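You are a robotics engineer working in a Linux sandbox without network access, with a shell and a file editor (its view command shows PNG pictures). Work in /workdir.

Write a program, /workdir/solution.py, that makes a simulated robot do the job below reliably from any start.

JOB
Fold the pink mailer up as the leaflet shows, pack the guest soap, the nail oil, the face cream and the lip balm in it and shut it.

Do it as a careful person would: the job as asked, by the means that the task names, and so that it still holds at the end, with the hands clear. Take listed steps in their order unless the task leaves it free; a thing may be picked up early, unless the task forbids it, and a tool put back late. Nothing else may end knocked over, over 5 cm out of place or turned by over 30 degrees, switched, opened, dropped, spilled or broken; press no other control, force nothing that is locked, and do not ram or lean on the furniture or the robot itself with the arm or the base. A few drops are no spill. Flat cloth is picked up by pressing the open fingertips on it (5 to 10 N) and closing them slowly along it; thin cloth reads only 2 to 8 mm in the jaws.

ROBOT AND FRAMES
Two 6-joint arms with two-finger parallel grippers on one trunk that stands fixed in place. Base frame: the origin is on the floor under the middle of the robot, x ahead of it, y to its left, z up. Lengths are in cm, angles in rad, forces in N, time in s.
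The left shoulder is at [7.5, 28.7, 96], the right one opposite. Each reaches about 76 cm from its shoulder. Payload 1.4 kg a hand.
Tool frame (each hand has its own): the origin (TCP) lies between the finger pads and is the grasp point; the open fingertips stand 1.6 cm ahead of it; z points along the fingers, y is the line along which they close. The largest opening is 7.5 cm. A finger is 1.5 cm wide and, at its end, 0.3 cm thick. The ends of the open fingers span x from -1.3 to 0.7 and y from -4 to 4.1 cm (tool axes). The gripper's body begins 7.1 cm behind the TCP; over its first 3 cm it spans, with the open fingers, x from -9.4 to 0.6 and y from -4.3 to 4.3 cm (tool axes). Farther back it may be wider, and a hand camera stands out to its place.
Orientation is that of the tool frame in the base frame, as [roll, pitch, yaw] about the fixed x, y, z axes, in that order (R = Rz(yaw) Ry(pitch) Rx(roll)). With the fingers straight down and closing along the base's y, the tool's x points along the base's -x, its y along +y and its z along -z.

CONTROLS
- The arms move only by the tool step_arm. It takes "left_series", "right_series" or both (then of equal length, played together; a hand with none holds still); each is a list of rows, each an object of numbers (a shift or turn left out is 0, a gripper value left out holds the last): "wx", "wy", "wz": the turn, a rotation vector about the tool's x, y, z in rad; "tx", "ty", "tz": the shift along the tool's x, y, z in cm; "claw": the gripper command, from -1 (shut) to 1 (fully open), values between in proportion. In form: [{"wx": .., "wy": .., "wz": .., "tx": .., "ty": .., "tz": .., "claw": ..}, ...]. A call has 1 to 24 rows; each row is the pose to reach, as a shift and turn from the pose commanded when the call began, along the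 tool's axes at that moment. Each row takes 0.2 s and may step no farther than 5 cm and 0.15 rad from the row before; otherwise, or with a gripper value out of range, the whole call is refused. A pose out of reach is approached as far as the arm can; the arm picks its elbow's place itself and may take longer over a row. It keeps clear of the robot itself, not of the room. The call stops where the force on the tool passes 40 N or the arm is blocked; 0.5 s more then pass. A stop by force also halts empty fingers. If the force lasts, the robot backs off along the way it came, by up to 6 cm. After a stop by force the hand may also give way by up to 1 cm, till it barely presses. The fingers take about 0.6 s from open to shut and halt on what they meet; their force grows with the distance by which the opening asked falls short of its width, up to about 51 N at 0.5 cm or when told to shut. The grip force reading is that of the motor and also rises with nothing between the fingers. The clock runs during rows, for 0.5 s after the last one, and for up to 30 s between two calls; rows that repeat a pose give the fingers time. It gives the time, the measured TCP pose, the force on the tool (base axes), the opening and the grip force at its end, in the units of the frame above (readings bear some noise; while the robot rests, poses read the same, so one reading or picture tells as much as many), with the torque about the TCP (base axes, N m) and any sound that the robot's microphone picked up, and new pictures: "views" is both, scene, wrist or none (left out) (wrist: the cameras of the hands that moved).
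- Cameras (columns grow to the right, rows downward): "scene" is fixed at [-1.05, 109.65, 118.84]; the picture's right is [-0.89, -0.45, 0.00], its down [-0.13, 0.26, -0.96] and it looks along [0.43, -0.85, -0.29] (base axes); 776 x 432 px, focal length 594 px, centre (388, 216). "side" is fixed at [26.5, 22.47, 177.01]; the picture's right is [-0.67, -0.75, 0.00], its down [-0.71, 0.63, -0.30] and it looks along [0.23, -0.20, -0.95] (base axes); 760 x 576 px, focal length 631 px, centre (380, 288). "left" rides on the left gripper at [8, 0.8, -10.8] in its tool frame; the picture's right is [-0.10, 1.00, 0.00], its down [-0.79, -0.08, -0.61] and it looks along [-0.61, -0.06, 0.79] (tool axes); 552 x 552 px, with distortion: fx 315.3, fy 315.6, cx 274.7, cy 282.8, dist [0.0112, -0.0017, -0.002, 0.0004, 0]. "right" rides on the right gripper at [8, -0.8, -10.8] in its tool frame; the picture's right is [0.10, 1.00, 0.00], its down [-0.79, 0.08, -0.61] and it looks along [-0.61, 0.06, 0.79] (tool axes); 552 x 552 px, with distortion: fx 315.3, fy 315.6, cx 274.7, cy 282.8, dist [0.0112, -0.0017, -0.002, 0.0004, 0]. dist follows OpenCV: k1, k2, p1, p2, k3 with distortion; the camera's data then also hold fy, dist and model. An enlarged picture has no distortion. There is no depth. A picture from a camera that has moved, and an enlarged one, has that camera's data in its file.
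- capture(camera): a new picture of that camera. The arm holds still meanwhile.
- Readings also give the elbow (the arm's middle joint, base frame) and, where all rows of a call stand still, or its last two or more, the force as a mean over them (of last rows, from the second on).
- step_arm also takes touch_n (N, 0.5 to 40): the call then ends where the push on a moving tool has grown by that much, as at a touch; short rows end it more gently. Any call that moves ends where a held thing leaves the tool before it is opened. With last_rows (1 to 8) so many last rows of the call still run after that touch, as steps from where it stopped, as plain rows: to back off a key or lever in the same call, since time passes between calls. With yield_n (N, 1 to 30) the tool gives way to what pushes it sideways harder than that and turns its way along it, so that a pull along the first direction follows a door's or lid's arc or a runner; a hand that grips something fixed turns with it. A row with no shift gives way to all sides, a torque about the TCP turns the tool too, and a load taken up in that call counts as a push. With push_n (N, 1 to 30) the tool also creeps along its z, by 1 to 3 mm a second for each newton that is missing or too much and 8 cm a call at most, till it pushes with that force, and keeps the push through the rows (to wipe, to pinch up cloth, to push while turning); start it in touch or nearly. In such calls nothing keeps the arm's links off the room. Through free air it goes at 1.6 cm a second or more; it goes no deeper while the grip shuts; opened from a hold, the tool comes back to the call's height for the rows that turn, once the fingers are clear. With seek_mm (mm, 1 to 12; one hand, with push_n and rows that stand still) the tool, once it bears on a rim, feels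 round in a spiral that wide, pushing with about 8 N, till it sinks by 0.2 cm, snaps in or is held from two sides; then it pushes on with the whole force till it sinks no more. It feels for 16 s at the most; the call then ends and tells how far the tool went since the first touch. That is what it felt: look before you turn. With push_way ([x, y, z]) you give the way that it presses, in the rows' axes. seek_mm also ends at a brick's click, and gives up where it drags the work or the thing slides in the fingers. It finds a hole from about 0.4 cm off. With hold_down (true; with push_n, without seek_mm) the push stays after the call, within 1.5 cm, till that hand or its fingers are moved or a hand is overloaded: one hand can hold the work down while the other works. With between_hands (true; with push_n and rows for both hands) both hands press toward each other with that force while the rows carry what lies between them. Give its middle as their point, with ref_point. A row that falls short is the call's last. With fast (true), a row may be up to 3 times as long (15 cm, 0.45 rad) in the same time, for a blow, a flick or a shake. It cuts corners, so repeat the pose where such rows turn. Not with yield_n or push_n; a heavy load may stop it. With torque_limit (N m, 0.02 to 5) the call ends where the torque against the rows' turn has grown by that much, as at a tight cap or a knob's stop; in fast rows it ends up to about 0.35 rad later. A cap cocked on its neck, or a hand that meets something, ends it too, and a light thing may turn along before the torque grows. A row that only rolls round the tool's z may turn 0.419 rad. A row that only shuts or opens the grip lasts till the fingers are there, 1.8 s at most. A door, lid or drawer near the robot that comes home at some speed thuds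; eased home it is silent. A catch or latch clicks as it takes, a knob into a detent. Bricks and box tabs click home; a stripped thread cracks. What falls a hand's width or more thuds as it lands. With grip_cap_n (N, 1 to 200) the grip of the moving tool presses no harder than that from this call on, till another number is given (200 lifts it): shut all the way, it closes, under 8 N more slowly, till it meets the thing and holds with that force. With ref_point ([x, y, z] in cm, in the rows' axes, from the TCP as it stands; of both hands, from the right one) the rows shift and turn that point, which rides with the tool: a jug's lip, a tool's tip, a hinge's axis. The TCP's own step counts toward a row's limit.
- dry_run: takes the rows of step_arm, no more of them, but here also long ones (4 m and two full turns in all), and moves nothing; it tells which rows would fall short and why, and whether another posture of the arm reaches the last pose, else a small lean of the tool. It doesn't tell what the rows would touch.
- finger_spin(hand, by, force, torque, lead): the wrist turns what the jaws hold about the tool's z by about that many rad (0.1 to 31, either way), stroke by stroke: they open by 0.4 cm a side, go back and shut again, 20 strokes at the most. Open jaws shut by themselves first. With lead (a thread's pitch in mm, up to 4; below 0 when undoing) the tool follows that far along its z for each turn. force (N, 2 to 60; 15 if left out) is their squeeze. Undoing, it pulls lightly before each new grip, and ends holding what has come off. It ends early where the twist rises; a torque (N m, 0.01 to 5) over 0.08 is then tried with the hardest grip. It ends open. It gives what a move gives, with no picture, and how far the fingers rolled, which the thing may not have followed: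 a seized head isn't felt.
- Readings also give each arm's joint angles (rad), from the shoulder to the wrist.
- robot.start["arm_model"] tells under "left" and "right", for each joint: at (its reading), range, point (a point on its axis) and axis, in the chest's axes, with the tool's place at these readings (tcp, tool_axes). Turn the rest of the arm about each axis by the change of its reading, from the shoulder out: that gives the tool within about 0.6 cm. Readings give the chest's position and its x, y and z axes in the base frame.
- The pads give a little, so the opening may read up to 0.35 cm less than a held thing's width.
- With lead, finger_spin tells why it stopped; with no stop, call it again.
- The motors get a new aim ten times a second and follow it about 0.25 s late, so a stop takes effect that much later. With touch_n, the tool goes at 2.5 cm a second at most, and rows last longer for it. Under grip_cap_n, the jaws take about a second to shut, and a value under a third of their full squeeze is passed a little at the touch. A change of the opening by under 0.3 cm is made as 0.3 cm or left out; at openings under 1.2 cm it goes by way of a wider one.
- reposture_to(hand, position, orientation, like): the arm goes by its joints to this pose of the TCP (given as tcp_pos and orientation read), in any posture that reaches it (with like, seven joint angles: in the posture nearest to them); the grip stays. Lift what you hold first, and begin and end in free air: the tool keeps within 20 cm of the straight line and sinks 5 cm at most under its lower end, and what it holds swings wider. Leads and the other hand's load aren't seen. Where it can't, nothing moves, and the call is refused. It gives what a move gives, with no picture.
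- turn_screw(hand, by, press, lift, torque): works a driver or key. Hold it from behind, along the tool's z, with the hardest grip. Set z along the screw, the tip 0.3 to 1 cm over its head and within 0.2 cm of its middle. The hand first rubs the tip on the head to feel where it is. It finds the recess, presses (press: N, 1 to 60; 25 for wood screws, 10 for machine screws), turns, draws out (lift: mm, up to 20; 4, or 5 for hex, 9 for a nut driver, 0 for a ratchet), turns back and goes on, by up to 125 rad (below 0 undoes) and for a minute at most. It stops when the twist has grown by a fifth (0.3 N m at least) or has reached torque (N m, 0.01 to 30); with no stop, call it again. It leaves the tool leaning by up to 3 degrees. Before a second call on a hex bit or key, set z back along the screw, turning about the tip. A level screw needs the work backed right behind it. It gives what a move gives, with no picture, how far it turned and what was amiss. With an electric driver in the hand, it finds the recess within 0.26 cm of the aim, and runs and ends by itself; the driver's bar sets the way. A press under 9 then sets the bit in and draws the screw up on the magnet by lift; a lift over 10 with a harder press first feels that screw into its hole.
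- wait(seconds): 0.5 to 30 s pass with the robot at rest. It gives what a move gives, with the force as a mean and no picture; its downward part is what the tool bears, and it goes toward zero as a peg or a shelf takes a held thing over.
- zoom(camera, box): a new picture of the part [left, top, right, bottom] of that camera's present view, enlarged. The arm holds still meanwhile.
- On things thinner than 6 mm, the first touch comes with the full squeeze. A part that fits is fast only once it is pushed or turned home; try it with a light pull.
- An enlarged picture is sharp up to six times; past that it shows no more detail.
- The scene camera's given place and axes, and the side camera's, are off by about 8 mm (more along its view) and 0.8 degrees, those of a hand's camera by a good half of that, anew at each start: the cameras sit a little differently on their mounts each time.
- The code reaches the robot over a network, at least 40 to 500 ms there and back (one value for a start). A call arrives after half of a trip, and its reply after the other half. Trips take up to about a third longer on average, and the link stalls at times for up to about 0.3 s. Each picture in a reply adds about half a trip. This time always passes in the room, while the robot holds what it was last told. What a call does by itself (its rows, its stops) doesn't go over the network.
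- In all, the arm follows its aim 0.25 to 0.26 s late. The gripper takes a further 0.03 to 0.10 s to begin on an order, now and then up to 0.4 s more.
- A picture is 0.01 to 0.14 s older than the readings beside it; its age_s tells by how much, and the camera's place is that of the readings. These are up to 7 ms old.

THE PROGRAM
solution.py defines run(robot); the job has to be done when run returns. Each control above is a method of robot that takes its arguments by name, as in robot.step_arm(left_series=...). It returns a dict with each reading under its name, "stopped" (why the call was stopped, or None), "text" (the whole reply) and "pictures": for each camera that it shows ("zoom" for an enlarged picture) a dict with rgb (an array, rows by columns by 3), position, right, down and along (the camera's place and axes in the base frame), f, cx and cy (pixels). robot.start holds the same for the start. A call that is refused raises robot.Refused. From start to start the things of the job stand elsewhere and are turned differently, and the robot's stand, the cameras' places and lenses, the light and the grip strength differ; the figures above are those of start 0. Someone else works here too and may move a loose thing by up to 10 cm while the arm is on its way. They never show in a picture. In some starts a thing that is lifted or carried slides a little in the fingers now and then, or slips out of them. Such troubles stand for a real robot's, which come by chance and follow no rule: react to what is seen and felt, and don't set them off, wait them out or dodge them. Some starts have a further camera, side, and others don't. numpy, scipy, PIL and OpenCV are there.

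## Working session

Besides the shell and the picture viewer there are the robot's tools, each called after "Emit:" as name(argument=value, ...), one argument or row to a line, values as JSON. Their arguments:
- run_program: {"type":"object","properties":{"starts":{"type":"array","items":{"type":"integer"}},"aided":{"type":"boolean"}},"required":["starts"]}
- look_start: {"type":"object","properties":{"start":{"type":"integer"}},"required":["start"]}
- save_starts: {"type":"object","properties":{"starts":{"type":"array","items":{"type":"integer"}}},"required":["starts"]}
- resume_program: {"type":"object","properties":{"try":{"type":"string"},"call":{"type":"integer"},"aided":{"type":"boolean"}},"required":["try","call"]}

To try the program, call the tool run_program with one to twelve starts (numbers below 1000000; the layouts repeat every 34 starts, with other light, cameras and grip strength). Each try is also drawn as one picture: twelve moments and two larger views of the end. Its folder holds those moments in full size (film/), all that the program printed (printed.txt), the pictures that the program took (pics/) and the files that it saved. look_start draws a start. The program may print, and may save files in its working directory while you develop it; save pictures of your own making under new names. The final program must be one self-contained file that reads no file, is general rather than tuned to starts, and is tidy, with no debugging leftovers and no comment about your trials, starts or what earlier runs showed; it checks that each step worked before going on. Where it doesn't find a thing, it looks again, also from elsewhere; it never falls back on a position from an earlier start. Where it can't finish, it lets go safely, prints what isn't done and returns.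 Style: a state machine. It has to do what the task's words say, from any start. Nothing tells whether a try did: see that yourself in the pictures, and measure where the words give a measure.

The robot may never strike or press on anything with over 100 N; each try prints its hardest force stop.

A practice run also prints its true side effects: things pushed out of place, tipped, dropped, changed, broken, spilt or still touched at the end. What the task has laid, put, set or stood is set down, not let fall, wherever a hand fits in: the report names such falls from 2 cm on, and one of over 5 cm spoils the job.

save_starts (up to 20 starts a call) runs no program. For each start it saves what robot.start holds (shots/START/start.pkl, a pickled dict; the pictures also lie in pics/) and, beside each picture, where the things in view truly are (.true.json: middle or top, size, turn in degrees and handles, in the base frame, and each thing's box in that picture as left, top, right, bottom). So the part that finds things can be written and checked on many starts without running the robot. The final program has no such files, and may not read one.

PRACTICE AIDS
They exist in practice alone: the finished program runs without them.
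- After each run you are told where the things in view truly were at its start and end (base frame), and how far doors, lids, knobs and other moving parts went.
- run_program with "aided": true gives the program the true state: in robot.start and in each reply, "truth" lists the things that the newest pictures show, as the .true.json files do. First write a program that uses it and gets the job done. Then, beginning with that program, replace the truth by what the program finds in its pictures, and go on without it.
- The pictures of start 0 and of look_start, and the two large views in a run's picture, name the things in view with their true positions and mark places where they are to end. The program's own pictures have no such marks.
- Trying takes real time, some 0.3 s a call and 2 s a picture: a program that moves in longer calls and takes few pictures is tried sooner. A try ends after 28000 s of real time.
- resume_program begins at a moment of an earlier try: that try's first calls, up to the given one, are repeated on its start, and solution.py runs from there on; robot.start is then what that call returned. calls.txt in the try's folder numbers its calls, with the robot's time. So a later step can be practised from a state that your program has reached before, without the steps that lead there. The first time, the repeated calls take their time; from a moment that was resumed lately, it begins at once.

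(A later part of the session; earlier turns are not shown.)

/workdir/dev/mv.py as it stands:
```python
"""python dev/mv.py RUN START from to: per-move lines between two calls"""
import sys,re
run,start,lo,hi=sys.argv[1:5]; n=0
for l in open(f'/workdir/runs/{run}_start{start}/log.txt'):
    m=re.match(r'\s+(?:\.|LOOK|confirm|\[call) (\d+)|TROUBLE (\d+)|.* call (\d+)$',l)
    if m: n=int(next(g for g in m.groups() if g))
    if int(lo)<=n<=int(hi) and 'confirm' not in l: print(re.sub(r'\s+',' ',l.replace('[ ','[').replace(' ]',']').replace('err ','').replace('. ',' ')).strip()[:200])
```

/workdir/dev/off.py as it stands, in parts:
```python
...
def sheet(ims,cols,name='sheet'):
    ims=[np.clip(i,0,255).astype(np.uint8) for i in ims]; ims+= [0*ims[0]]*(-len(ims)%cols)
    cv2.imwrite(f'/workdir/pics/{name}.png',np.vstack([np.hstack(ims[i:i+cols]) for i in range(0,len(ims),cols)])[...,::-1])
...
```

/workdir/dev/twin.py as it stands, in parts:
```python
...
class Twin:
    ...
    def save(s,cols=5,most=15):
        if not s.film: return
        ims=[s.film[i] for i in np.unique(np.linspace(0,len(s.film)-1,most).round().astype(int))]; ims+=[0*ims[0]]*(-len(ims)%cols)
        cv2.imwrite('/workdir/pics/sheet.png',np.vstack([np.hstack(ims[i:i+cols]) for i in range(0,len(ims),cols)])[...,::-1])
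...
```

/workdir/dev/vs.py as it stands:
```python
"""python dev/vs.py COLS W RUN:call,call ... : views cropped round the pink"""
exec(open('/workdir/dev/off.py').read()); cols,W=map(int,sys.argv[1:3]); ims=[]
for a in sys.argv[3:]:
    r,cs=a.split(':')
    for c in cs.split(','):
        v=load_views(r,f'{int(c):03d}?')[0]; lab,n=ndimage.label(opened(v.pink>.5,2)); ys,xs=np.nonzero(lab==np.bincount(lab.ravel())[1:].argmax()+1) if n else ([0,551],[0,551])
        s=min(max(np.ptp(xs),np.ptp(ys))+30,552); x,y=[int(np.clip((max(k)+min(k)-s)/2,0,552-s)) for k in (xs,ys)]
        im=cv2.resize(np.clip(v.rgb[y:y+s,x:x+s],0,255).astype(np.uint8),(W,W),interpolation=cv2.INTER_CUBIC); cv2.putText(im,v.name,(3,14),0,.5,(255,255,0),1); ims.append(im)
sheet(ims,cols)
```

View /workdir/runs/071_start34/film.png

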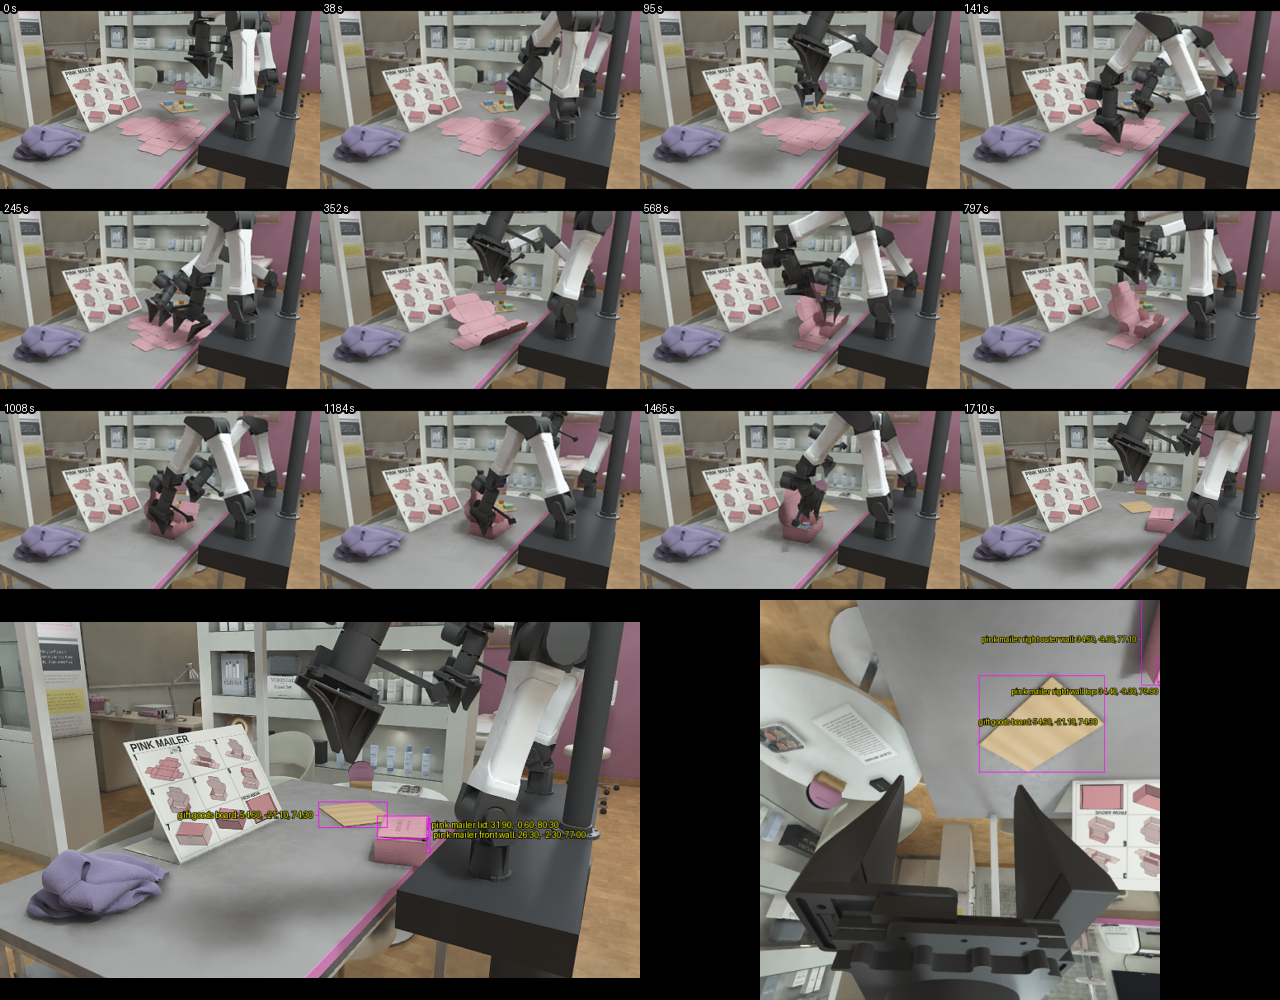

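```bash
cd /workdir && python dev/mv.py 071 34 560 581 | cut -c1-250; grep -n "def shutting" -A75 src/f_strokes.py; ls runs/071_start34/pics | tail -6
```

```text
LOOK 563 1661s n2 sh0.92 cpu2 (33.47 -0.30 14.9) tuck=57 lw=90 rw=89
(0.20 0.10 -0.0)
-- shutting
plan left -0.43 [5.7,1.1,17.8] up[4,6,7] cam[-3,8,-5] call 563
567 l [-0.4 0.2 -0.3] F [0.9 -0 -2.5] jaw 5.08
568 l [-0.5 0.4 -0.1] F [1.2 -0.6 -4.7] jaw 4.45
569 l [-0.9 0.5 -0.2] F [1.3 -0.2 -4.8] jaw 3.58
571 l [0.8 0.2 -0.1] F [-1.8 0.2 -2.5] jaw 4.94
572 l [0.8 0.4 -0.4] F [-1.7 0.5 -9.8] jaw 4.9
574 l [0.2 0.2 -0.1] F [-0.2 -0.6 -0.7] jaw 4.96
LOOK 578 1698s n2 sh0.89 cpu2 (32.07 -0.70 16.7) lid=87 tuck=115 lw=90 rw=87
(0.10 -0.01 -0.2) tuck=21
END 581 1709.7 clicks 4 cpu 240 {'left': array([0.29, 0.64, 0.46, 0.5 , 0.47, 0.31]), 'right': array([0.21, 0.72, 0.47, 0.67, 0.42, 0.42])}
541:def shutting(mailer, random):
542-    """The fingers straddle the tuck's crease and lead the tuck in behind the front wall; the rear one presses the lid home.
543-
544-    If the lid leans forward already, the push on the tuck would slide the box, so the other hand backs it.
545-    """
546-    stroke = Stroke(mailer, random, 2000, held=mailer['lid'] > 30, touched=('lid', 'tuck'), behind=6, pace=0.6)
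547-    stroke.holding = lambda: backing(stroke)
548-    v, pitch, twist = stroke.between(-2, 2), stroke.between(-35, 35), stroke.either(0, 180)
549-    start, slant = mailer['lid'], stroke.between(24, 32)
550-    stroke.costs += np.abs(pitch) / 80
551-
552-    def straddle(lid, tuck, spread=0.0, drawn=0.0, **changes):
553-        shape, lean = mailer.changed({'lid': lid, 'tuck': tuck}), lid - slant
554-        tip, normal = shape.by_crease('tuck', v, 3.3), shape.frame('lid')[:3, 2]
555-        opening = spread + (shape.by_crease('lid', v, 0) - tip) @ normal / (spot(np.cos(lean * DEG), 0, np.sin(lean * DEG)) @ normal)
556-        stroke.add(shape=shape, pose=shift(z=drawn) @ hand_pose(tip, heading_of(-EX), lean, pitch, twist, opening / 2), opening=opening, **changes)
557-
558-    def press(lid, lean, opening, drawn=0.0, **changes):
559-        shape = mailer.changed({'lid': lid, 'tuck': 180 - lid})
560-        pose = hand_pose(shape.by_crease('lid', v, 8.3), heading_of(-EX), lean, pitch, twist, -opening / 2)
561-        stroke.add(shape=shape, pose=shift(z=drawn) @ pose, opening=opening, **changes)
562-
563-    straddle(start, mailer['tuck'], 1.5, 3.5)
564-    straddle(start, mailer['tuck'], 1.5)
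565-    for tuck, spread, force in ((90, 1.2, -3.5 * EZ), (115, 0.8, EX - 4.5 * EZ), (120, 0, -5 * EZ)):
566-        straddle(start, tuck, spread, force=turn(EY, -start * DEG)[:3, :3] @ force, steered=True)
567-    for now in steps(start, max(start + 2, 68), 18):
568-        straddle(now, 120, -0.3 * now / 68, force=-np.interp(now, [15, 45], [4.5, 2.2]) * EZ, pace=0.7, steered=False)
569-    press(78, 25, 4.2, force=-2.5 * EZ, pace=0.5)
570-    press(90, 0, 5.0, force=-4 * EZ, dwell=0.1, held=False)
571-    press(90, 0, 5.0, force=-12 * EZ, dwell=3)
572-    press(90, 0, 5.0, force=0.0, pace=1.0)
573-    press(90, 0, 5.0, 5)
574-    return stroke
575-
576-
577-def pressing_lid(mailer, random):
578-    """Both fingertips press the lid down near its front edge."""
579-    stroke = Stroke(mailer, random, 600, held=False, touched=('lid', 'tuck'), behind=6, opening=4.0, pace=0.7)
580-    v, heading, pitch = stroke.between(-2, 2), stroke.either(0, 180) + stroke.between(-45, 45), stroke.between(-40, 30)
581-    for height, force, dwell in ((5, 0, 0), (0, 2, 0), (0, 12, 8), (0, 0, 0), (5, 0, 0)):
582-        stroke.add(pose=hand_pose(spot(-2.4, v, 6 + height), heading, 0, pitch), force=-force * EZ, dwell=dwell,
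583-                   shape=mailer.changed({'lid': 91, 'tuck': 89}) if stroke.keys else mailer)
584-    return stroke
627_left.json
627_left.png
638_left.json
638_left.png
639_right.json
639_right.png
```

```bash
cd /workdir && cat src/h_bench.py
```

```text
# ---------------------------------------------------------------- working on the mailer

PARKED = {'left': np.array([-0.7, -0.25, 1.7, 1.3, np.pi / 2, 0]), 'right': np.array([-0.2, -0.25, 1.7, 1.3, np.pi / 2, 0])}


class Bench:
    """Carries out strokes on the mailer and keeps track of it."""

    def __init__(self, rig, mailer):
        self.rig = rig
        self.mailer = self.seen = mailer
        self.loose, self.fixed, self.attempts = [], {}, collections.defaultdict(list)
        self.holder, self.held, self.leaving = None, None, None

    def shapes(self, hand):
        """What a hand has to keep clear of: the mailer as it should be now and, unless that cannot be, as it was last seen."""
        possible = (self.seen.distance(self.rig.arms[hand].balls()) - BALL_RADII).min() > 1
        return [self.mailer, self.seen] if possible and self.holder is None else [self.mailer]

    def turn_to_mailer(self, hand, distance, earlier):
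        """Brings a hand's camera to see the mailer, and above all its loose panels, from another side than earlier ones."""
        frames, panels = self.mailer.frames(), RIM_PANEL[::5]
        points = apply(frames[panels], RIM_POINT[::5, None])[:, 0]
        weights = np.where(np.isin(np.array(NAMES)[panels], self.loose), 3.0, 1.0)
        middle = np.average(points, 0, weights)

        def rate(cameras):
            eyes = cameras[:, :3, 3]
            shown = self.rig.in_sight(cameras, points) & [card_hits(frames, eye, points).min(0) > 0.98 for eye in eyes]
            alike = np.max([unit(eyes - middle) @ unit(eye - middle) for eye in [*earlier, middle]], 0)
            return shown @ weights / weights.sum() - np.abs(unit(eyes - middle)[:, 2] - 0.83) - 1.5 * np.maximum(alike - 0.75, 0)

        self.rig.face(hand, middle, distance, self.shapes(hand), rate)
        arm = self.rig.arms[hand]
        return arm.model.camera(arm.q)[:3, 3]

    def look(self):
        """Finds the mailer's place and shape with both hands' cameras."""
        self.let_go()
        eyes = []
        for distance, enough in ((31, 0.72), (38, 0.65), (46, 0.6), (33, 0.55)):
            for hand in sorted(SIDE, key=lambda hand: self.rig.arms[hand].pose[2, 3]):
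                eyes.append(self.turn_to_mailer(hand, distance, eyes))
            views = [self.rig.view(hand) for hand in SIDE]
            guesses = [self.mailer, self.seen]
            guesses += [shape.changed(lying='back') for shape in guesses if 10 < shape['back'] < 50]
            if self.seen['front'] < 20:
                guesses += [self.seen.changed({'back': back}, lying=lying) for back in (10, 22, 35) for lying in ('base', 'back')]
            guesses = [relocated(guess, views) for guess in guesses]
            guess = max(guesses, key=lambda shape: agreement(shape, views, 2))
            found = fit_shape(guess, views, self.loose, self.fixed)
            if shown_share(found, views) > enough:
                hidden = [f'{side} {part}' for side in SIDE if found.rolled(side) for part in FLAP[1:]]
                self.mailer = self.seen = found.changed({name: LATCHED[name] for name in hidden}, lying=found.lying)
                self.loose = []
                return
        raise Trouble('the mailer is not to be seen')

    def confirm(self, hand):
        """Checks with a hand that has come near that the mailer still lies where it was seen."""
        views = [self.rig.view(hand)]
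        found = relocated(self.mailer, views)
        moved = np.linalg.norm((found.place - self.mailer.place) * [1, 1, 8])
        if moved > 1.5 and agreement(found, views, 4) > agreement(self.mailer, views, 4) + 30:
            self.mailer = found
            raise Trouble('the mailer has been moved')

    def rows(self, hand, poses, openings, forces):
        q = self.rig.arms[hand].model.joints(poses)
        q = q + yielding(hand, q, forces)
        return np.c_[q, np.broadcast_to(openings, len(q))]

    def follow(self, hand, poses, openings, forces=np.zeros((1, 3))):
        """Moves a hand along poses at which it pushes with these forces; a hand that holds the card braces against them."""
        paths = {hand: self.rows(hand, poses, openings, forces)}
        if self.holder == OTHER[hand] and np.abs(forces).max() > 0:
            pose, opening, force = (part[-1:] for part in self.held)
            paths[self.holder] = self.rows(self.holder, pose, opening, force - 0.7 * sliding(forces))
        self.rig.play(paths)

    def park(self, hand):
        if self.holder == hand:
            self.let_go()
        if np.abs(self.rig.arms[hand].aim - PARKED[hand]).max() > 0.01:
            self.rig.travel(hand, PARKED[hand], things=self.shapes(hand))

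    def approach(self, hand, poses, openings, park=True):
        """Brings a hand to the first of these poses, with the other hand out of the way of them all."""
        arm, other = self.rig.arms[hand], self.rig.arms[OTHER[hand]]
        q = arm.model.joints(poses)
        if park and self.holder is None and gap_between(arm_balls(arm.model, q, openings), other.balls()).min() < 6:
            self.park(other.hand)
        self.rig.travel(hand, q[0], np.ravel(openings)[0], self.shapes(hand))

    def reach(self, stroke, hand, way):
        self.approach(hand, self.mailer.pose @ np.array([key.pose[way] for key in stroke.keys]),
                      np.array([key.opening[way] for key in stroke.keys]))

    def placed(self, legs):
        """The poses, openings and forces of legs of a stroke, in the robot's frame."""
        poses, openings, forces = map(np.concatenate, zip(*legs))
        return self.mailer.pose @ poses, openings, forces @ self.mailer.pose[:3, :3].T

    def let_go(self):
        hand, self.holder = self.holder, None
        if hand is not None:
            self.follow(hand, *self.leaving)

    def back_off(self):
        """Takes the hands out of the mailer, along their fingers, from wherever a move has ended."""
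        for hand, arm in self.rig.arms.items():
            if hand != self.holder and min((shape.distance(arm.balls()) - BALL_RADII).min() for shape in (self.mailer, self.seen)) < 1.5:
                opening = min(arm.jaws + 2, WIDE) if arm.jaws < 1.5 else arm.jaws
                rows = self.rows(hand, arm.pose @ shift(z=-np.r_[0, 0, 0, 0:8]), opening, 0 * EZ)
                gaps = self.rig.room.body_gap(arm_balls(arm.model, rows[:, :6], opening))
                rows = rows[np.logical_and.accumulate((joint_room(rows[:, :6]) > 0) & (gaps >= min(gaps[0], 0.5)))]
                if len(rows):
                    with contextlib.suppress(Trouble):
                        self.rig.play({hand: rows})
        with contextlib.suppress(Trouble):
            self.let_go()

    def make(self, stroke, plan):
        if plan.hold is not None:
            self.work(plan.hold[0], OTHER[plan.hand], plan.hold[1])
        self.work(stroke, plan.hand, plan.way)
        for sequel in stroke.sequels:
            hand, posture = OTHER[plan.hand], self.rig.arms[plan.hand].balls()
            scores, ways = Planner(self.rig, sequel).beside(hand, self.mailer.place, posture[None])
            if np.isfinite(scores[0]):
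                self.work(sequel, hand, ways[0])

    def work(self, stroke, hand, way):
        self.reach(stroke, hand, way)
        if self.holder is None:
            self.confirm(hand)
        self.play(stroke, hand, way)

    def play(self, stroke, hand, way):
        """Goes through a stroke's keys, up to its pause; at steered ones, the hand is led on by as much as it lags."""
        legs, lead, last_lead = [], np.zeros(3), np.zeros(3)
        last = stroke.pause or len(stroke.keys) - 1
        swings = np.ptp([key.shape.angles for key in stroke.keys], axis=0)
        self.loose += [name for name, swing in zip(NAMES, swings) if swing > 0 and name not in self.loose]
        for k, key in enumerate(stroke.keys[1:last + 1], 1):
            legs.append(stroke.leg(way, k))
            held = stroke.keys[min(k + 1, last)].held
            if k == last or held != key.held or key.dwell or key.steered:
                poses, openings, forces = self.placed(legs)
                lead = lead * key.steered
                leads = np.linspace(last_lead, lead, len(legs[0][0]) + 1)[np.minimum(np.arange(len(poses)) + 1, len(legs[0][0]))]
                self.follow(hand, shift(*leads.T) @ poses, openings, forces)
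                self.mailer, legs, last_lead = key.shape.changed(place=self.mailer.place, lying=key.shape.lying), [], lead
            if key.pinched and self.rig.arms[hand].jaws < 0.1:
                raise Trouble(f'the {hand} hand has missed the card')
            if key.dwell or key.steered:
                lag = self.lag(hand, poses[-1], forces[-1], lead)
                lead = capped(lead + 0.7 * lag * key.steered, 2.0)
                if key.dwell > 3 and lag @ unit(forces[-1]) > 0.2:
                    last_lead = lead = last_lead + min(lag @ unit(forces[-1]), 1.2) * unit(forces[-1])
                    self.follow(hand, shift(*lead) @ poses[-1:], openings[-1:], forces[-1:])
                if key.dwell >= 1:
                    self.rig.wait(key.dwell - 0.5)
            if held != key.held:
                self.park(OTHER[hand])
        if stroke.pause:
            if self.holder is not None:
                self.park(self.holder)
            self.holder, self.held = hand, (shift(*last_lead) @ poses, openings, forces)
            self.leaving = self.placed([stroke.leg(way, k) for k in range(last + 1, len(stroke.keys))])

    def lag(self, hand, pose, force, lead):
        """How far a hand that is led on is short of a pose; it must have met the card about there."""
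        lag = tip_of(pose) - tip_of(self.rig.arms[hand].loaded_pose(force))
        if np.linalg.norm([lag, lag + lead], axis=1).min() > 2.5 or (np.array([lag, lag + lead]) @ unit(force)).max() < -1.6:
            raise Trouble(f'the {hand} hand has lost the card')
        return lag

    def slide_paths(self, goal):
        """Series of places over which the mailer gets to a goal without meeting anything."""
        room, start = self.rig.room, self.mailer.place
        allowed = room.conflicts(self.mailer, start)
        for attempt in range(200):
            stops = start + np.r_[0, np.sort(self.rig.random.random(2)), 1][:, None] * (goal - start)
            stops[1:3] += self.rig.random.normal([-5, 3, 0], [4, 6, 0.1], (2, 3)) * min(attempt / 30, 1)
            size = np.linalg.norm(np.diff(stops, axis=0) * [1, 1, 20], axis=1)
            path = subdivided(stops, np.ceil(size / 1.5))
            if (room.conflicts(self.mailer, path) <= (allowed + 2) * (np.arange(len(path)) < 3)).all():
                yield path

    def slides(self, goals):
        """Paths to the goals, best first, and then paths that go only part of the way."""
        for share, goal in itertools.product((1.0, 0.55, 0.3), goals[:6]):
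            for path in itertools.islice(self.slide_paths(goal), 3):
                yield np.r_[[self.mailer.place], path[:int(np.ceil(share * len(path)))]]

    def carry(self, goals):
        """Takes the mailer by its front wall toward one of the goals."""
        stroke = taking_front(self.mailer, self.rig.random).leave()
        planner = Planner(self.rig, stroke)
        for path in self.slides(goals if len(planner.ways) else []):
            places, clear, grips = shift(z=0.3) @ on_table(path), planner.poses[:, :1], planner.poses[:, 2:3]
            poses = np.concatenate([places[0] @ clear, places[::3] @ grips, places[-1] @ clear], 1)
            choices = []
            for hand, arm in self.rig.arms.items():
                q = arm.model.joints(poses)
                balls = arm_balls(arm.model, q, 3.5)
                card = self.mailer.distance(apply(self.mailer.pose @ inv(places[::3]), balls[:, 1:-1])) - BALL_RADII
                gaps = np.minimum(planner.room_gaps(balls).min(1), card[..., BEHIND_TIP >= 20].min((1, 2)))
                scores = worth([ease(q).min(1) / 0.2, gaps / 1.5, 1.5 - np.abs(np.diff(q, axis=1)).max((1, 2))]) + planner.merits
                choices.append((scores.max(), hand, scores.argmax()))
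            score, hand, row = max(choices)
            if np.isfinite(score):
                way, leaving, stroke.keys = planner.ways[row], stroke.keys[2:], stroke.keys[:3]
                self.park(OTHER[hand])
                self.approach(hand, poses[row], 3.5)
                self.confirm(hand)
                self.play(stroke, hand, way)
                self.follow(hand, places @ grips[row], 0.0)
                self.mailer, stroke.keys = self.mailer.changed(place=path[-1]), leaving
                self.play(stroke, hand, way)
                return True
        return False

    def _draggers(self, hand, path, count=300):
        """Ways for shut fingertips to ride on flat card or the box's sides along a path: their scores, points, poses and balls."""
        rig, model = self.rig, self.rig.arms[hand].model
        points = rig.random.permutation(FACE_POINT[cdist(FACE_POINT, RIM_POINT[RIM_CUT]).min(1) > 2])[:count] + CARD * EZ
        if self.fixed:
            points = spot(rig.random.uniform(-4, 4, count), rig.random.choice([-9, 9], count), 6.1)
        points = points[self.mailer.distance(apply(self.mailer.pose, points)) < 0.3]
        tips = np.swapaxes(apply(on_table(path), points), 0, 1)
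        bearing = np.arctan2(tips[..., 1] - 30 * SIDE[hand], tips[..., 0] - 6) / DEG
        pitch = rig.random.uniform(-25, 5, (len(points), 1)) - np.clip(np.hypot(tips[..., 1] - 30 * SIDE[hand], tips[..., 0] - 6).max(1, keepdims=True) - 44, 0, 8)
        poses = hand_pose(tips.reshape(-1, 3), bearing.ravel(), 0, np.broadcast_to(pitch, bearing.shape).ravel()).reshape(*bearing.shape, 4, 4)
        q = model.joints(poses)
        balls = arm_balls(model, q, 0.0)
        card = self.mailer.distance(apply(self.mailer.pose @ inv(on_table(path)), balls)) - BALL_RADII
        room = np.minimum(np.where(BEHIND_TIP < 6, 9, np.minimum(card, rig.room.gaps(balls))).min(-1), rig.room.body_gap(balls)).min(1)
        scores = worth([ease(q, 0.7).min(1) / 0.2, room / 1.5, (rig.room.depth[grid_cells(tips)].min(1) - 1.5) / 2])
        return [part[np.isfinite(scores)][:60] for part in (scores, points, poses, balls)]

    def drag(self, goals):
        """Both hands press lightly on the mailer and slide it toward one of the goals."""
        for path in self.slides(goals):
            left, right = (self._draggers(hand, path) for hand in SIDE)
            scores = left[0][:, None] + right[0] + worth([(cdist(left[1], right[1]) - 12) / 12])
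            for i, j in np.transpose(np.unravel_index(np.argsort(-scores, None), scores.shape))[:300]:
                if np.isfinite(scores[i, j]) and all(gap_between(a, b) > 3 for a, b in zip(left[3][i], right[3][j])):
                    self._slide({'left': left[2][i], 'right': right[2][j]})
                    self.mailer = self.mailer.changed(place=path[-1])
                    return True
        return False

    def _slide(self, tracks):
        paths = {}
        self.park('right')
        for hand, track in tracks.items():
            self.approach(hand, shift(z=3) @ track[:1], 0.0, park=False)
            pull = 3.3 * unit(np.gradient(track[:, :3, 3], axis=0)) - 5 * EZ
            landing = shift(z=[2, 1.2, 0.6, 0.2, 0, 0, 0])
            pressing = np.outer([0, 0, 0, 0, 0, 2.5, 5], -EZ)
            q = self.rig.arms[hand].model.joints(np.r_[landing @ track[0], track, landing[::-1] @ track[-1], [shift(z=3.5) @ track[-1]]])
            paths[hand] = np.c_[q + yielding(hand, q, np.r_[pressing, pull, pressing[::-1], [0 * EZ]]), np.zeros(len(q))]
        self.confirm('left')
        self.rig.play(paths)

    def prepare(self, stroke, least):
        """A plan for a stroke; or None, after moving the mailer to where the hands can work better."""
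        planner = Planner(self.rig, stroke)
        plan = planner.plan(self.mailer.place)
        if plan is None or plan.score < least:
            goals = [other.place for other in planner.other_places() if plan is None or other.score > plan.score + 0.4]
            if goals and (self.mailer['front'] > 45 and self.carry(goals) or self.drag(goals)):
                self.look()
                if self.mailer.lying != stroke.mailer.lying:
                    raise Trouble('the mailer has tipped')
                return None
        return plan

    def perform(self, design, *details):
        """Makes a stroke and looks at what has come of it."""
        for least in (-0.9, -1.2, -1.6, -np.inf, -np.inf):
            stroke = design(self.mailer, self.rig.random, *details)
            stroke.shun(self.attempts[design, details])
            plan = self.prepare(stroke, least - 0.3 * len(stroke.sequels))
            if plan is not None:
                self.attempts[design, details].append((plan.hand, stroke.attitudes()[plan.way]))
                self.make(stroke, plan)
                return self.look()
        raise Trouble('the hands cannot get at the mailer')
```

```bash
cd /workdir && for s in 35 36 37 38 49 85; do echo == $s; f=$(ls runs/071_start$s/log* 2>/dev/null); python dev/mv.py 071 $s 0 9999 | awk '/-- shutting/{p=1} p' | grep -v "^(" | tail -22 | cut -c1-150; done; python dev/vs.py 2 600 071_start34:638,639
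```

```text
== 35
-- shutting
carry to (34.54 5.51 24.2) call 579
583 l [-0.2 0.1 -0.2] F [0.3 0.2 1.1] jaw 0.23
584 l [-0.1 0.1 -0.3] F [0.3 0 0.9] jaw 0.23
585 l [0.1 -0.1 -0.1] F [-0 0.2 0.8] jaw 3.51
586 l [0.2 0.1 -0.2] F [-0.2 -0.2 0.3] jaw 3.51
-> (34.54 5.51 24.2)
LOOK 590 1849s n2 sh0.93 cpu1 (34.61 5.31 23.6) tuck=56 lw=88 rw=88
plan left -0.32 [4.9,-0.5,18.0] up[3,4,8] cam[-2,9,-4] call 590
594 l [-0.2 0.1 -0.2] F [0.6 0.2 -1.8] jaw 4.91
595 l [-0 0.2 -0.3] F [1.1 -0.4 -4.1] jaw 4.28
596 l [-0.4 0.3 -0.6] F [1.2 -0.1 -4.] jaw 3.42
598 l [0.4 0.2 -0.4] F [-1.1 0.6 -1.4] jaw 4.85
599 l [0.4 0.4 -0.5] F [-1.3 0.6 -8.7] jaw 4.83
601 l [-0.2 0.2 -0.3] F [0.1 0.3 0.9] jaw 4.85
LOOK 607 1890s n2 sh0.93 cpu2 (34.34 5.05 23.7) lid=93 tuck=87 lw=33 rw=88
END 609 1900.6 clicks 4 cpu 234 {'left': array([0.21, 0.58, 0.55, 0.57, 0.63, 0.41]), 'right': array([0.19, 0.8 , 0.48, 0.57, 0.43, 0.45])}
== 36
-- shutting
carry to (40.57 10.26 53.9) call 821
825 l [-0.1 0.1 -0.2] F [0.1 0.2 1.3] jaw 0.22
826 l [-0.2 0.1 -0.3] F [0 0.5 1.6] jaw 0.22
827 l [0 0.1 -0.1] F [0 0.2 0.6] jaw 3.46
828 l [0.1 0.2 -0.3] F [-0.1 -0.2 0.6] jaw 3.46
-> (40.57 10.26 53.9)
LOOK 832 2230s n2 sh0.88 cpu1 (40.35 10.16 53.9) tuck=57 lw=87 rw=92
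plan left -0.20 [5.4,1.2,17.9] up[4,2,9] cam[-1,10,-2] call 832
836 l [-0 0.2 -0.1] F [0.2 -0.2 -3.] jaw 4.99
837 l [0.1 0.3 -0.1] F [0.6 -0.5 -4.9] jaw 4.35
838 l [-0.4 0.4 -0.4] F [1.1 0.2 -4.] jaw 3.39
840 l [0.6 0.3 -0.4] F [-1.3 0.2 -2.2] jaw 5.02
841 l [0.6 0.4 -0.5] F [-1.3 0.4 -9.8] jaw 5.02
843 l [0.3 0.1 -0.2] F [-0.5 0 0.6] jaw 5.02
LOOK 847 2265s n2 sh0.87 cpu2 (40.24 10.08 53.8) lid=80 tuck=98 lw=108 rw=104
-- pressing_lid
plan left 0.00 [-2.4,0.1,6.2] up[3,-1,10] cam[-9,3,3] call 847
850 l [0.3 -0 -0.4] F [-0.5 -0 -11.] jaw 4.0
852 l [0 0 -0.3] F [-0.1 -0.1 -0.2] jaw 4.0
LOOK 856 2290s n2 sh0.92 cpu2 (40.23 10.19 54.4) lid=83 tuck=94 lw=107 rw=104
END 858 2299.0 clicks 4 cpu 349 {'left': array([0.14, 0.73, 0.52, 0.52, 0.63, 0.32]), 'right': array([0.19, 0.78, 0.43, 0.58, 0.44, 0.34])}
== 37
-- shutting
carry to (38.74 0.54 25.4) call 509
513 l [-0 0.1 -0.1] F [-0 0.1 0.5] jaw 0.25
514 l [-0.2 0 -0.2] F [-0.1 0.2 1.] jaw 0.25
515 l [-0 0.2 0.] F [-0 -0 0.2] jaw 3.53
516 l [0 0.2 -0.4] F [0 -0.3 0.8] jaw 3.53
-> (38.74 0.54 25.4)
LOOK 520 1608s n2 sh0.92 cpu1 (38.45 0.44 25.3) tuck=56 lw=87 rw=88
plan left -0.41 [5.5,1.8,18.0] up[4,5,8] cam[-2,8,-5] call 520
523 l [-0.2 0.2 -0.4] F [0.5 0.2 -2.9] jaw 4.93
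524 l [-0.3 0.3 -0.1] F [1.1 -0.5 -4.9] jaw 4.4
525 l [-1 0.4 -0.2] F [1.4 -0.3 -5.2] jaw 3.42
527 l [0.8 0.2 -0.2] F [-1.8 0.7 -2.] jaw 5.01
528 l [0.6 0.5 -0.6] F [-1.6 0.9 -9.1] jaw 4.98
530 l [0.3 0.2 -0.3] F [-0.5 0.5 0.8] jaw 5.04
LOOK 534 1644s n2 sh0.92 cpu2 (37.15 0.01 29.2) lid=80 tuck=94 lw=87 rw=112
-- pressing_lid
plan left 0.00 [-2.4,1.4,6.2] up[4,1,9] cam[9,2,-4] call 534
538 l [0.1 0.5 -0.5] F [-0.2 -0 -10.2] jaw 3.98
540 l [-0.1 0.1 -0.3] F [0.2 0.2 1.1] jaw 4.0
LOOK 544 1676s n2 sh0.92 cpu2 (36.96 0.08 29.2) lid=90 tuck=84 lw=88 rw=112
END 547 1688.0 clicks 4 cpu 222 {'left': array([0.18, 0.69, 0.54, 0.65, 0.49, 0.35]), 'right': array([0.21, 0.82, 0.56, 0.63, 0.39, 0.38])}
== 38
-- shutting
carry to (37.45 2.60 49.3) call 553
557 l [-0.1 0.1 -0.] F [-0.2 0.2 0.5] jaw 0.24
558 l [-0.1 -0.1 -0.2] F [-0 0.3 0.8] jaw 0.24
559 l [0 0 -0.] F [-0.2 0.3 0.5] jaw 3.47
560 l [0.1 0.2 -0.5] F [-0.2 0.3 1.5] jaw 3.47
-> (37.45 2.60 49.3)
LOOK 564 1551s n2 sh0.92 cpu1 (37.40 2.37 49.2) tuck=56 lw=87 rw=86
plan left -0.14 [5.4,1.7,17.7] up[5,2,9] cam[-1,10,-2] call 564
568 l [-0.1 0.2 -0.3] F [0.5 0.3 -2.2] jaw 5.01
569 l [-0.1 0.4 -0.3] F [0.9 0.1 -3.8] jaw 4.46
570 l [-0.6 0.6 -0.5] F [1.6 0.2 -3.4] jaw 3.55
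572 l [1 0.5 -0.2] F [-1.7 -0.1 -3.5] jaw 4.98
573 l [0.9 0.6 -0.6] F [-1.2 0.4 -9.8] jaw 4.94
575 l [0.6 0.2 -0.3] F [-0.9 0.2 0.9] jaw 4.99
LOOK 579 1582s n2 sh0.84 cpu2 (36.65 1.76 51.5) lid=80 tuck=98 lw=88 rw=86
-- pressing_lid
plan left 0.00 [-2.4,1.8,6.0] up[0,0,10] cam[10,0,0] call 579
583 l [-0 0.7 -0.4] F [ 0.1 0 -10.2] jaw 3.98
585 l [0.1 0.2 -0.4] F [-0.3 0.5 1.9] jaw 3.98
LOOK 589 1611s n2 sh0.93 cpu2 (36.52 1.72 51.3) lid=90 tuck=83 lw=87 rw=86
END 591 1620.6 clicks 4 cpu 205 {'left': array([0.26, 0.62, 0.47, 0.4 , 0.56, 0.45]), 'right': array([0.23, 0.8 , 0.55, 0.63, 0.46, 0.48])}
== 49
-- shutting
carry to (34.09 3.36 19.3) call 530
534 l [-0.1 0.1 -0.2] F [-0.1 0 0.9] jaw 0.22
535 l [-0.3 0.1 -0.2] F [0 0 1.2] jaw 0.22
536 l [-0.1 0 -0.1] F [-0 0.1 0.9] jaw 3.47
537 l [-0 0.2 -0.2] F [-0.2 -0.1 0.6] jaw 3.47
-> (34.09 3.36 19.3)
LOOK 541 1621s n2 sh0.81 cpu1 (33.79 3.38 19.3) tuck=57 lw=89 rw=90
plan left -0.36 [5.5,-1.5,17.9] up[4,5,8] cam[-2,9,-4] call 541
545 l [-0.2 0.1 -0.4] F [0.6 0.3 -2.5] jaw 5.01
546 l [-0.3 0.2 -0.4] F [1.3 -0.1 -4.1] jaw 4.37
547 l [-0.8 0.3 -0.5] F [1.4 0.2 -4.5] jaw 3.42
549 l [0.7 0.3 -0.4] F [-1.6 0.7 -1.6] jaw 4.93
550 l [0.4 0.5 -0.6] F [-1.4 0.8 -9.1] jaw 4.9
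552 l [0.1 0.1 -0.3] F [-0.1 0.4 0.7] jaw 4.9
LOOK 556 1657s n2 sh0.93 cpu2 (33.31 3.10 19.1) lid=82 tuck=94 lw=89 rw=108
-- pressing_lid
plan left 0.00 [-2.4,-1.3,6.1] up[-1,1,10] cam[-8,6,-1] call 556
560 l [-0.1 0.5 -0.4] F [-0.2 -0.2 -10.6] jaw 3.98
562 l [-0 0.1 -0.2] F [0.2 -0 0.3] jaw 4.0
LOOK 566 1686s n2 sh0.83 cpu2 (33.25 3.02 18.7) lid=83 tuck=90 lw=89 rw=111
END 568 1695.2 clicks 4 cpu 234 {'left': array([0.25, 0.68, 0.54, 0.54, 0.51, 0.4]), 'right': array([0.31, 0.8 , 0.45, 0.57, 0.38, 0.43])}
== 85
-- shutting
carry to (33.82 6.51 27.0) call 603
607 l [-0.1 0.1 0.] F [0 0.1 -0.2] jaw 0.24
608 l [-0.1 0.2 -0.2] F [0.3 -0.2 0.8] jaw 0.24
609 l [-0 -0.1 0.1] F [0.2 0.1 0.1] jaw 3.51
610 l [-0 0.1 -0.5] F [0.2 -0.4 1.4] jaw 3.51
-> (33.82 6.51 27.0)
LOOK 614 1776s n2 sh0.96 cpu1 (33.59 6.47 26.8) tuck=55 lw=88 rw=87
plan left -0.36 [5.4,-0.5,18.1] up[4,5,8] cam[-2,9,-4] call 614
618 l [-0.1 0.1 -0.2] F [0.4 -0 -2.6] jaw 4.91
619 l [0 0 -0.3] F [0.8 -0.1 -4.1] jaw 4.27
620 l [-0.3 0.1 -0.4] F [0.8 0.3 -4.6] jaw 3.43
623 l [0.5 0.1 -0.2] F [-1.2 0.3 -2.5] jaw 4.91
624 l [0.6 0.4 -0.5] F [-1.5 0.5 -9.1] jaw 4.89
626 l [0.1 0.2 -0.3] F [0 -0.1 0.5] jaw 4.91
LOOK 632 1814s n2 sh0.78 cpu2 (32.92 6.25 27.0) lid=83 tuck=97 lw=87 rw=112
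-- pressing_lid
plan left 0.00 [-2.4,1.9,6.1] up[-1,0,10] cam[10,3,1] call 632
636 l [-0.3 0.2 -0.3] F [ 0.6 0.1 -11.6] jaw 3.97
638 l [0 0.2 -0.2] F [-0.6 -0.3 1.5] jaw 4.0
LOOK 642 1843s n2 sh0.94 cpu2 (32.99 6.25 26.9) lid=90 tuck=84 lw=87 rw=44
END 645 1854.9 clicks 4 cpu 310 {'left': array([0.27, 0.56, 0.49, 0.58, 0.61, 0.46]), 'right': array([0.18, 0.73, 0.48, 0.58, 0.43, 0.44])}Traceback (most recent call last):
  File "/workdir/dev/vs.py", line 6, in <module>
    v=load_views(r,f'{int(c):03d}?')[0]; lab,n=ndimage.label(opened(v.pink>.5,2)); ys,xs=np.nonzero(lab==np.bincount(lab.ravel())[1:].argmax()+1) if n else ([0,551],[0,551])
      ~~~~~~~~~~~~~~~~~~~~~~~~~~~~~~^^^
IndexError: list index out of range
```

```bash
cd /workdir && ls runs/071_start34 | grep -v "^ck\|^look" ; cat dev/true.py; python dev/true.py 071_start34:563,578; tail -14 runs/071_start34/calls.txt | cut -c1-200; cat dev/vs.py; ls runs/071_start34/film
```

```text
calls.txt
film
film.png
log.txt
pics
printed.txt
solution.py
view001r.pkl
view004l.pkl
view007l.pkl
view009l.pkl
view011l.pkl
view013l.pkl
view015l.pkl
view018l.pkl
view020l.pkl
view023l.pkl
view025l.pkl
view027l.pkl
view030l.pkl
view032l.pkl
view036r.pkl
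view039r.pkl
view042r.pkl
view044r.pkl
view046r.pkl
view049r.pkl
view051r.pkl
view053r.pkl
view055r.pkl
view059l.pkl
view064l.pkl
view065r.pkl
view067r.pkl
view075l.pkl
view076r.pkl
view080l.pkl
view084l.pkl
view085r.pkl
view088r.pkl
view097l.pkl
view098r.pkl
view100r.pkl
view118l.pkl
view119r.pkl
view122r.pkl
view137l.pkl
view138r.pkl
view140r.pkl
view157l.pkl
view158r.pkl
view161r.pkl
view171l.pkl
view172r.pkl
view175l.pkl
view182l.pkl
view183r.pkl
view185r.pkl
view195l.pkl
view196r.pkl
view200l.pkl
view207l.pkl
view208r.pkl
view211l.pkl
view221l.pkl
view222r.pkl
view225l.pkl
view232l.pkl
view233r.pkl
view236l.pkl
view246l.pkl
view247r.pkl
view250l.pkl
view257l.pkl
view258r.pkl
view261l.pkl
view269l.pkl
view270r.pkl
view273r.pkl
view281l.pkl
view282r.pkl
view285l.pkl
view292l.pkl
view293r.pkl
view295r.pkl
view336l.pkl
view337r.pkl
view340l.pkl
view351l.pkl
view352r.pkl
view355r.pkl
view366l.pkl
view367r.pkl
view369r.pkl
view385l.pkl
view386r.pkl
view389r.pkl
view403l.pkl
view404r.pkl
view407r.pkl
view409r.pkl
view412r.pkl
view417r.pkl
view423r.pkl
view425r.pkl
view427r.pkl
view432r.pkl
view438r.pkl
view440r.pkl
view444l.pkl
view448r.pkl
view450r.pkl
view452r.pkl
view454r.pkl
view460r.pkl
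view466r.pkl
view468r.pkl
view470r.pkl
view476r.pkl
view484l.pkl
view491l.pkl
view492r.pkl
view494l.pkl
view507l.pkl
view508r.pkl
view512r.pkl
view529l.pkl
view530r.pkl
view534l.pkl
view541l.pkl
view542r.pkl
view545l.pkl
view562l.pkl
view563r.pkl
view566l.pkl
view577l.pkl
view578r.pkl
import sys,pickle
for a in sys.argv[1:]:
    r,ns=a.split(':')
    for n in ns.split(','):
        d=pickle.load(open(f'/workdir/runs/{r}/look{int(n):03d}.pkl','rb')); A=d['A']
        print(r,n,' '.join(f"{''.join(w[0] for w in k.split()) if ' ' in k else k}={v:.1f}" for k,v in A.items() if abs(v)>1))
071_start34 563 tuck=57.8 rw=89.2 lw=88.7 rt=93.7 lt=93.7 lid=-1.4 lfe=89.5 front=91.3 li=85.6 rfe=89.5
071_start34 578 rt=93.7 lt=93.6 rw=89.2 lid=85.3 rfe=89.5 lw=88.8 ri=85.6 ro=89.5 tuck=93.8 lfe=89.5
568 1674.6 s step_arm
569 1675.7 s step_arm
570 1681.1 s step_arm
571 1683.8 s step_arm
572 1685.8 s step_arm
573 1688.9 s wait
574 1691.8 s step_arm
575 1695.1 s step_arm
576 1698.0 s step_arm
577 1698.2 s capture
578 1698.4 s capture
579 1705.6 s step_arm
580 1706.8 s step_arm
581 1709.7 s step_arm
"""python dev/vs.py COLS W RUN:call,call ... : views cropped round the pink"""
exec(open('/workdir/dev/off.py').read()); cols,W=map(int,sys.argv[1:3]); ims=[]
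for a in sys.argv[3:]:
    r,cs=a.split(':')
    for c in cs.split(','):
        v=load_views(r,f'{int(c):03d}?')[0]; lab,n=ndimage.label(opened(v.pink>.5,2)); ys,xs=np.nonzero(lab==np.bincount(lab.ravel())[1:].argmax()+1) if n else ([0,551],[0,551])
        s=min(max(np.ptp(xs),np.ptp(ys))+30,552); x,y=[int(np.clip((max(k)+min(k)-s)/2,0,552-s)) for k in (xs,ys)]
        im=cv2.resize(np.clip(v.rgb[y:y+s,x:x+s],0,255).astype(np.uint8),(W,W),interpolation=cv2.INTER_CUBIC); cv2.putText(im,v.name,(3,14),0,.5,(255,255,0),1); ims.append(im)
sheet(ims,cols)
00_0s.png
01_38s.png
02_95s.png
03_141s.png
04_245s.png
05_352s.png
06_568s.png
07_797s.png
08_1008s.png
09_1184s.png
10_1465s.png
11_1710s.png
```

```bash
cd /workdir && python -c "
from PIL import Image
a=[Image.open(f'runs/071_start34/pics/{n}.png') for n in ('638_left','639_right')]
s=Image.new('RGB',(1104,552)); s.paste(a[0],(0,0)); s.paste(a[1],(552,0)); s.save('pics/sheet.png')"
```

```text
(no output)
```

View /workdir/pics/sheet.png

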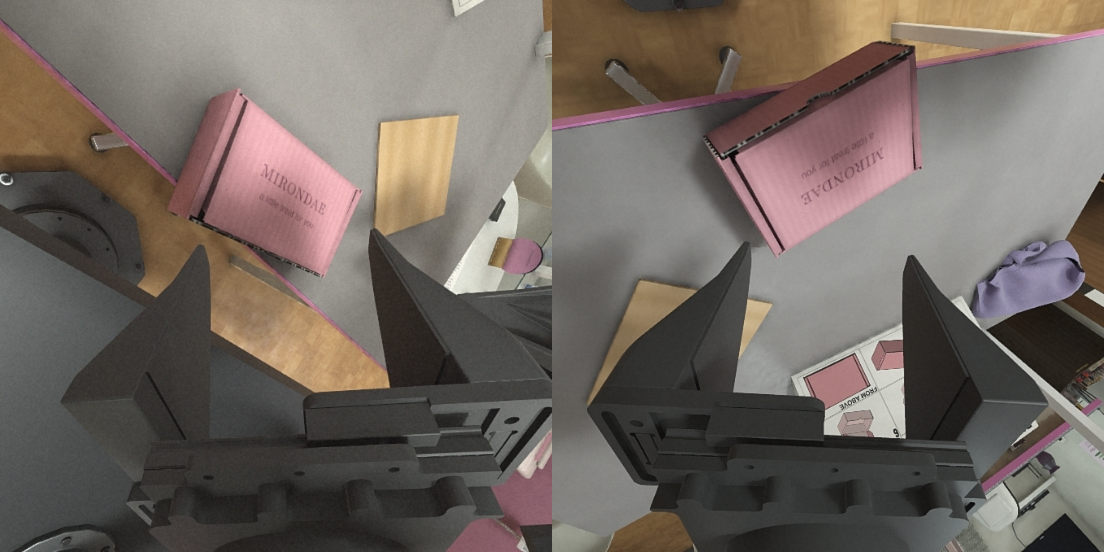

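```bash
cd /workdir && python dev/sum.py 071 36 | cut -c1-200
```

```text
== 071_start36
SURVEY 57 true (42.34 26.30 -5.9) (42.33 26.31 -6.0) est (42.10 26.86 -5.5) misfit 36 views 21 / 23 spots 0 edge 30.5 board [ 51. -14.  74.]
turning_page drag > 66  (40 27 -20) 
drag > 75  (44 23 -28) 
[l-0.60 @75] T:81 left lost card; > 86  
turning_page [l-0.53 @86] T:92 left lost card; > 98  (46 23 -35) front=31
front [l-0.02 @98] T:108 left lost card; > 114  front=34
front [l-0.03 @114] T:125 left lost card; > 131  
front [l-0.15 @131] > 148  front=71
turning_page [l-0.19 @148] T:155 left lost card; > 161  front=84 ERR front+23
turning_page [l-0.16 @161] > 179  front=51 back=29
front [l-0.08 @179] > 197  front=79
back [r-0.65 @197] > 217  back=79
ear l front ear [l-0.35 @217] > 230  front=73 lfe=84
ear l back ear carry > 242  (43 19 30) 
[l-0.85 @242] > 256  back=72 lbe=83 ro=-3
ear r front ear [r-0.59 @256] > 269  ro=0 rfe=86
ear r back ear carry > 280  (37 21 21) 
carry > 291  (38 29 -12) 
[r-0.73 @291] > 307  rbe=86
tilting l [l-0.04 @307] > 318  lo=28 lt=3 ro=5
tilting r [l-0.12 @318] > 332  lt=0 ro=30 rt=3
rolls r carry > 344  (39 17 -6) 
[r-1.90 @344] <click, click> > 388  front=90 back=88 lbe=90 lo=90 rfe=89 ro=52 rt=40 lt=93 li=86 ri=65 ERR lt+12 rt+5
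ridge l [l-0.16 @388] > 406  front=86 ERR lfe-5 ri-7
ridge r carry > 418  (38 20 16) front=90 rt=44 ERR lfe-5 rt+9 ri-7
[r-0.36 @418] > 433  ro=53 rt=61 ri=57 ERR rt+5
roll r [r-1.16 @433] <click, click> > 452  ro=89 rt=93 ri=86 ERR rbe-5 rt+13 ri-14
ridge r [r-0.07 @452] > 470   ERR rbe-5
pack guest soap locate take packed pack nail oil locate carry > 504  (36 13 20) 
pack nail oil locate take T:512 nail oil has been moved; > 516  
pack nail oil locate take T:590 nail oil has been moved; > 594  
   (x1 more)
pack nail oil locate take packed pack face cream locate take packed pack lip balm locate take T:729 lip balm is not in right hand; > 735  
pack lip balm locate take packed tuck carry > 764  (37 20 11) 
[r-0.60 @764] > 779  tuck=58
wing l [l-0.86 @779] > 800  lw=87
wing r [r-1.10 @800] > 821  rw=92
shutting carry > 832  (40 10 54) 
[l-0.20 @832] > 847  tuck=98 lw=108 rw=104 lid=80 ERR lid-12 tuck+9 lw+19
lid [l0.00 @847] > 856  lid=83 tuck=94 ERR lid-8 lw+18
END 858 2299.0 clicks 4 cpu 349 {'left': array([0.
```

```bash
cd /workdir && for s in 34 35 37 38 49 85; do echo == $s; python dev/sum.py 071 $s | grep "T:\|TROUBLE" | cut -c1-170; grep "^--" runs/071_start$s/log.txt | sed 's/-- //' | awk '{print $1}' | uniq -c | awk '{printf "%s×%s ", $2,$1}'; echo; done
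```

```text
== 34
[l-1.00 @65] T:71 left lost card; > 76  
[l-0.98 @85] T:93 left lost card; > 98  
turning_page×3 raising_front×1 raising_back×1 folding_ear×4 tilting×2 rolling_sides×1 pressing_ridge×2 rolling_side×1 pressing_ridge×1 pack×4 folding_tuck×1 folding_wing×2 shutting×1 
== 35
pack guest soap locate take packed pack nail oil locate take T:392 nail oil has been moved; > 396  lid=3
pack face cream locate take packed pack lip balm locate take <thud> T:460 lip balm is not in right hand; > 465  
[r-0.82 @541] T:553 right lost card; > 559  rw=15 lid=6
turning_page×1 raising_front×1 raising_back×1 folding_ear×4 tilting×3 rolling_sides×1 pressing_ridge×2 rolling_side×1 pressing_ridge×1 pack×7 folding_tuck×1 folding_wing×3 shutting×1 
== 37
[l-0.57 @66] T:72 left lost card; > 77  (48 18 -13) back=25 ERR  (-0.43 0.12 0.2)
T:87 mailer has tipped; > 91  
pack guest soap locate take packed pack nail oil locate take packed pack face cream locate take packed pack lip balm locate take T:409 lip balm has been moved; > 413  
turning_page×3 raising_front×1 raising_back×1 folding_ear×4 tilting×2 rolling_sides×1 pressing_ridge×2 rolling_side×1 pressing_ridge×1 pack×5 folding_tuck×1 folding_wing×2 shutting×1 pressing_lid×1 
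== 38
[l-0.53 @63] T:70 left lost card; > 75  (46 12 -9) back=19 ERR  (-0.34 0.10 0.0)
pack guest soap locate take packed pack nail oil locate take T:384 nail oil has been moved; > 388  
turning_page×2 raising_front×1 raising_back×1 folding_ear×4 tilting×2 rolling_sides×1 pressing_ridge×2 rolling_side×1 pressing_ridge×1 pack×6 folding_tuck×1 folding_wing×3 shutting×1 pressing_lid×1 
== 49
turning_page×1 raising_front×1 raising_back×1 folding_ear×4 tilting×2 rolling_sides×1 pressing_ridge×2 rolling_side×1 pressing_ridge×1 pack×5 folding_tuck×1 folding_wing×2 shutting×1 pressing_lid×1 
== 85
ridge r [r-0.73 @334] T:343 a move was cut short: stopped in row 8 (right hand): arm was blocked; commanded pose is now measured one; > 351  li=66 ERR lbe-85
turning_page×1 raising_front×1 raising_back×1 folding_ear×4 tilting×2 rolling_sides×1 pressing_ridge×3 rolling_side×1 pressing_ridge×1 pack×5 folding_tuck×1 folding_wing×3 shutting×1 pressing_lid×1 
```

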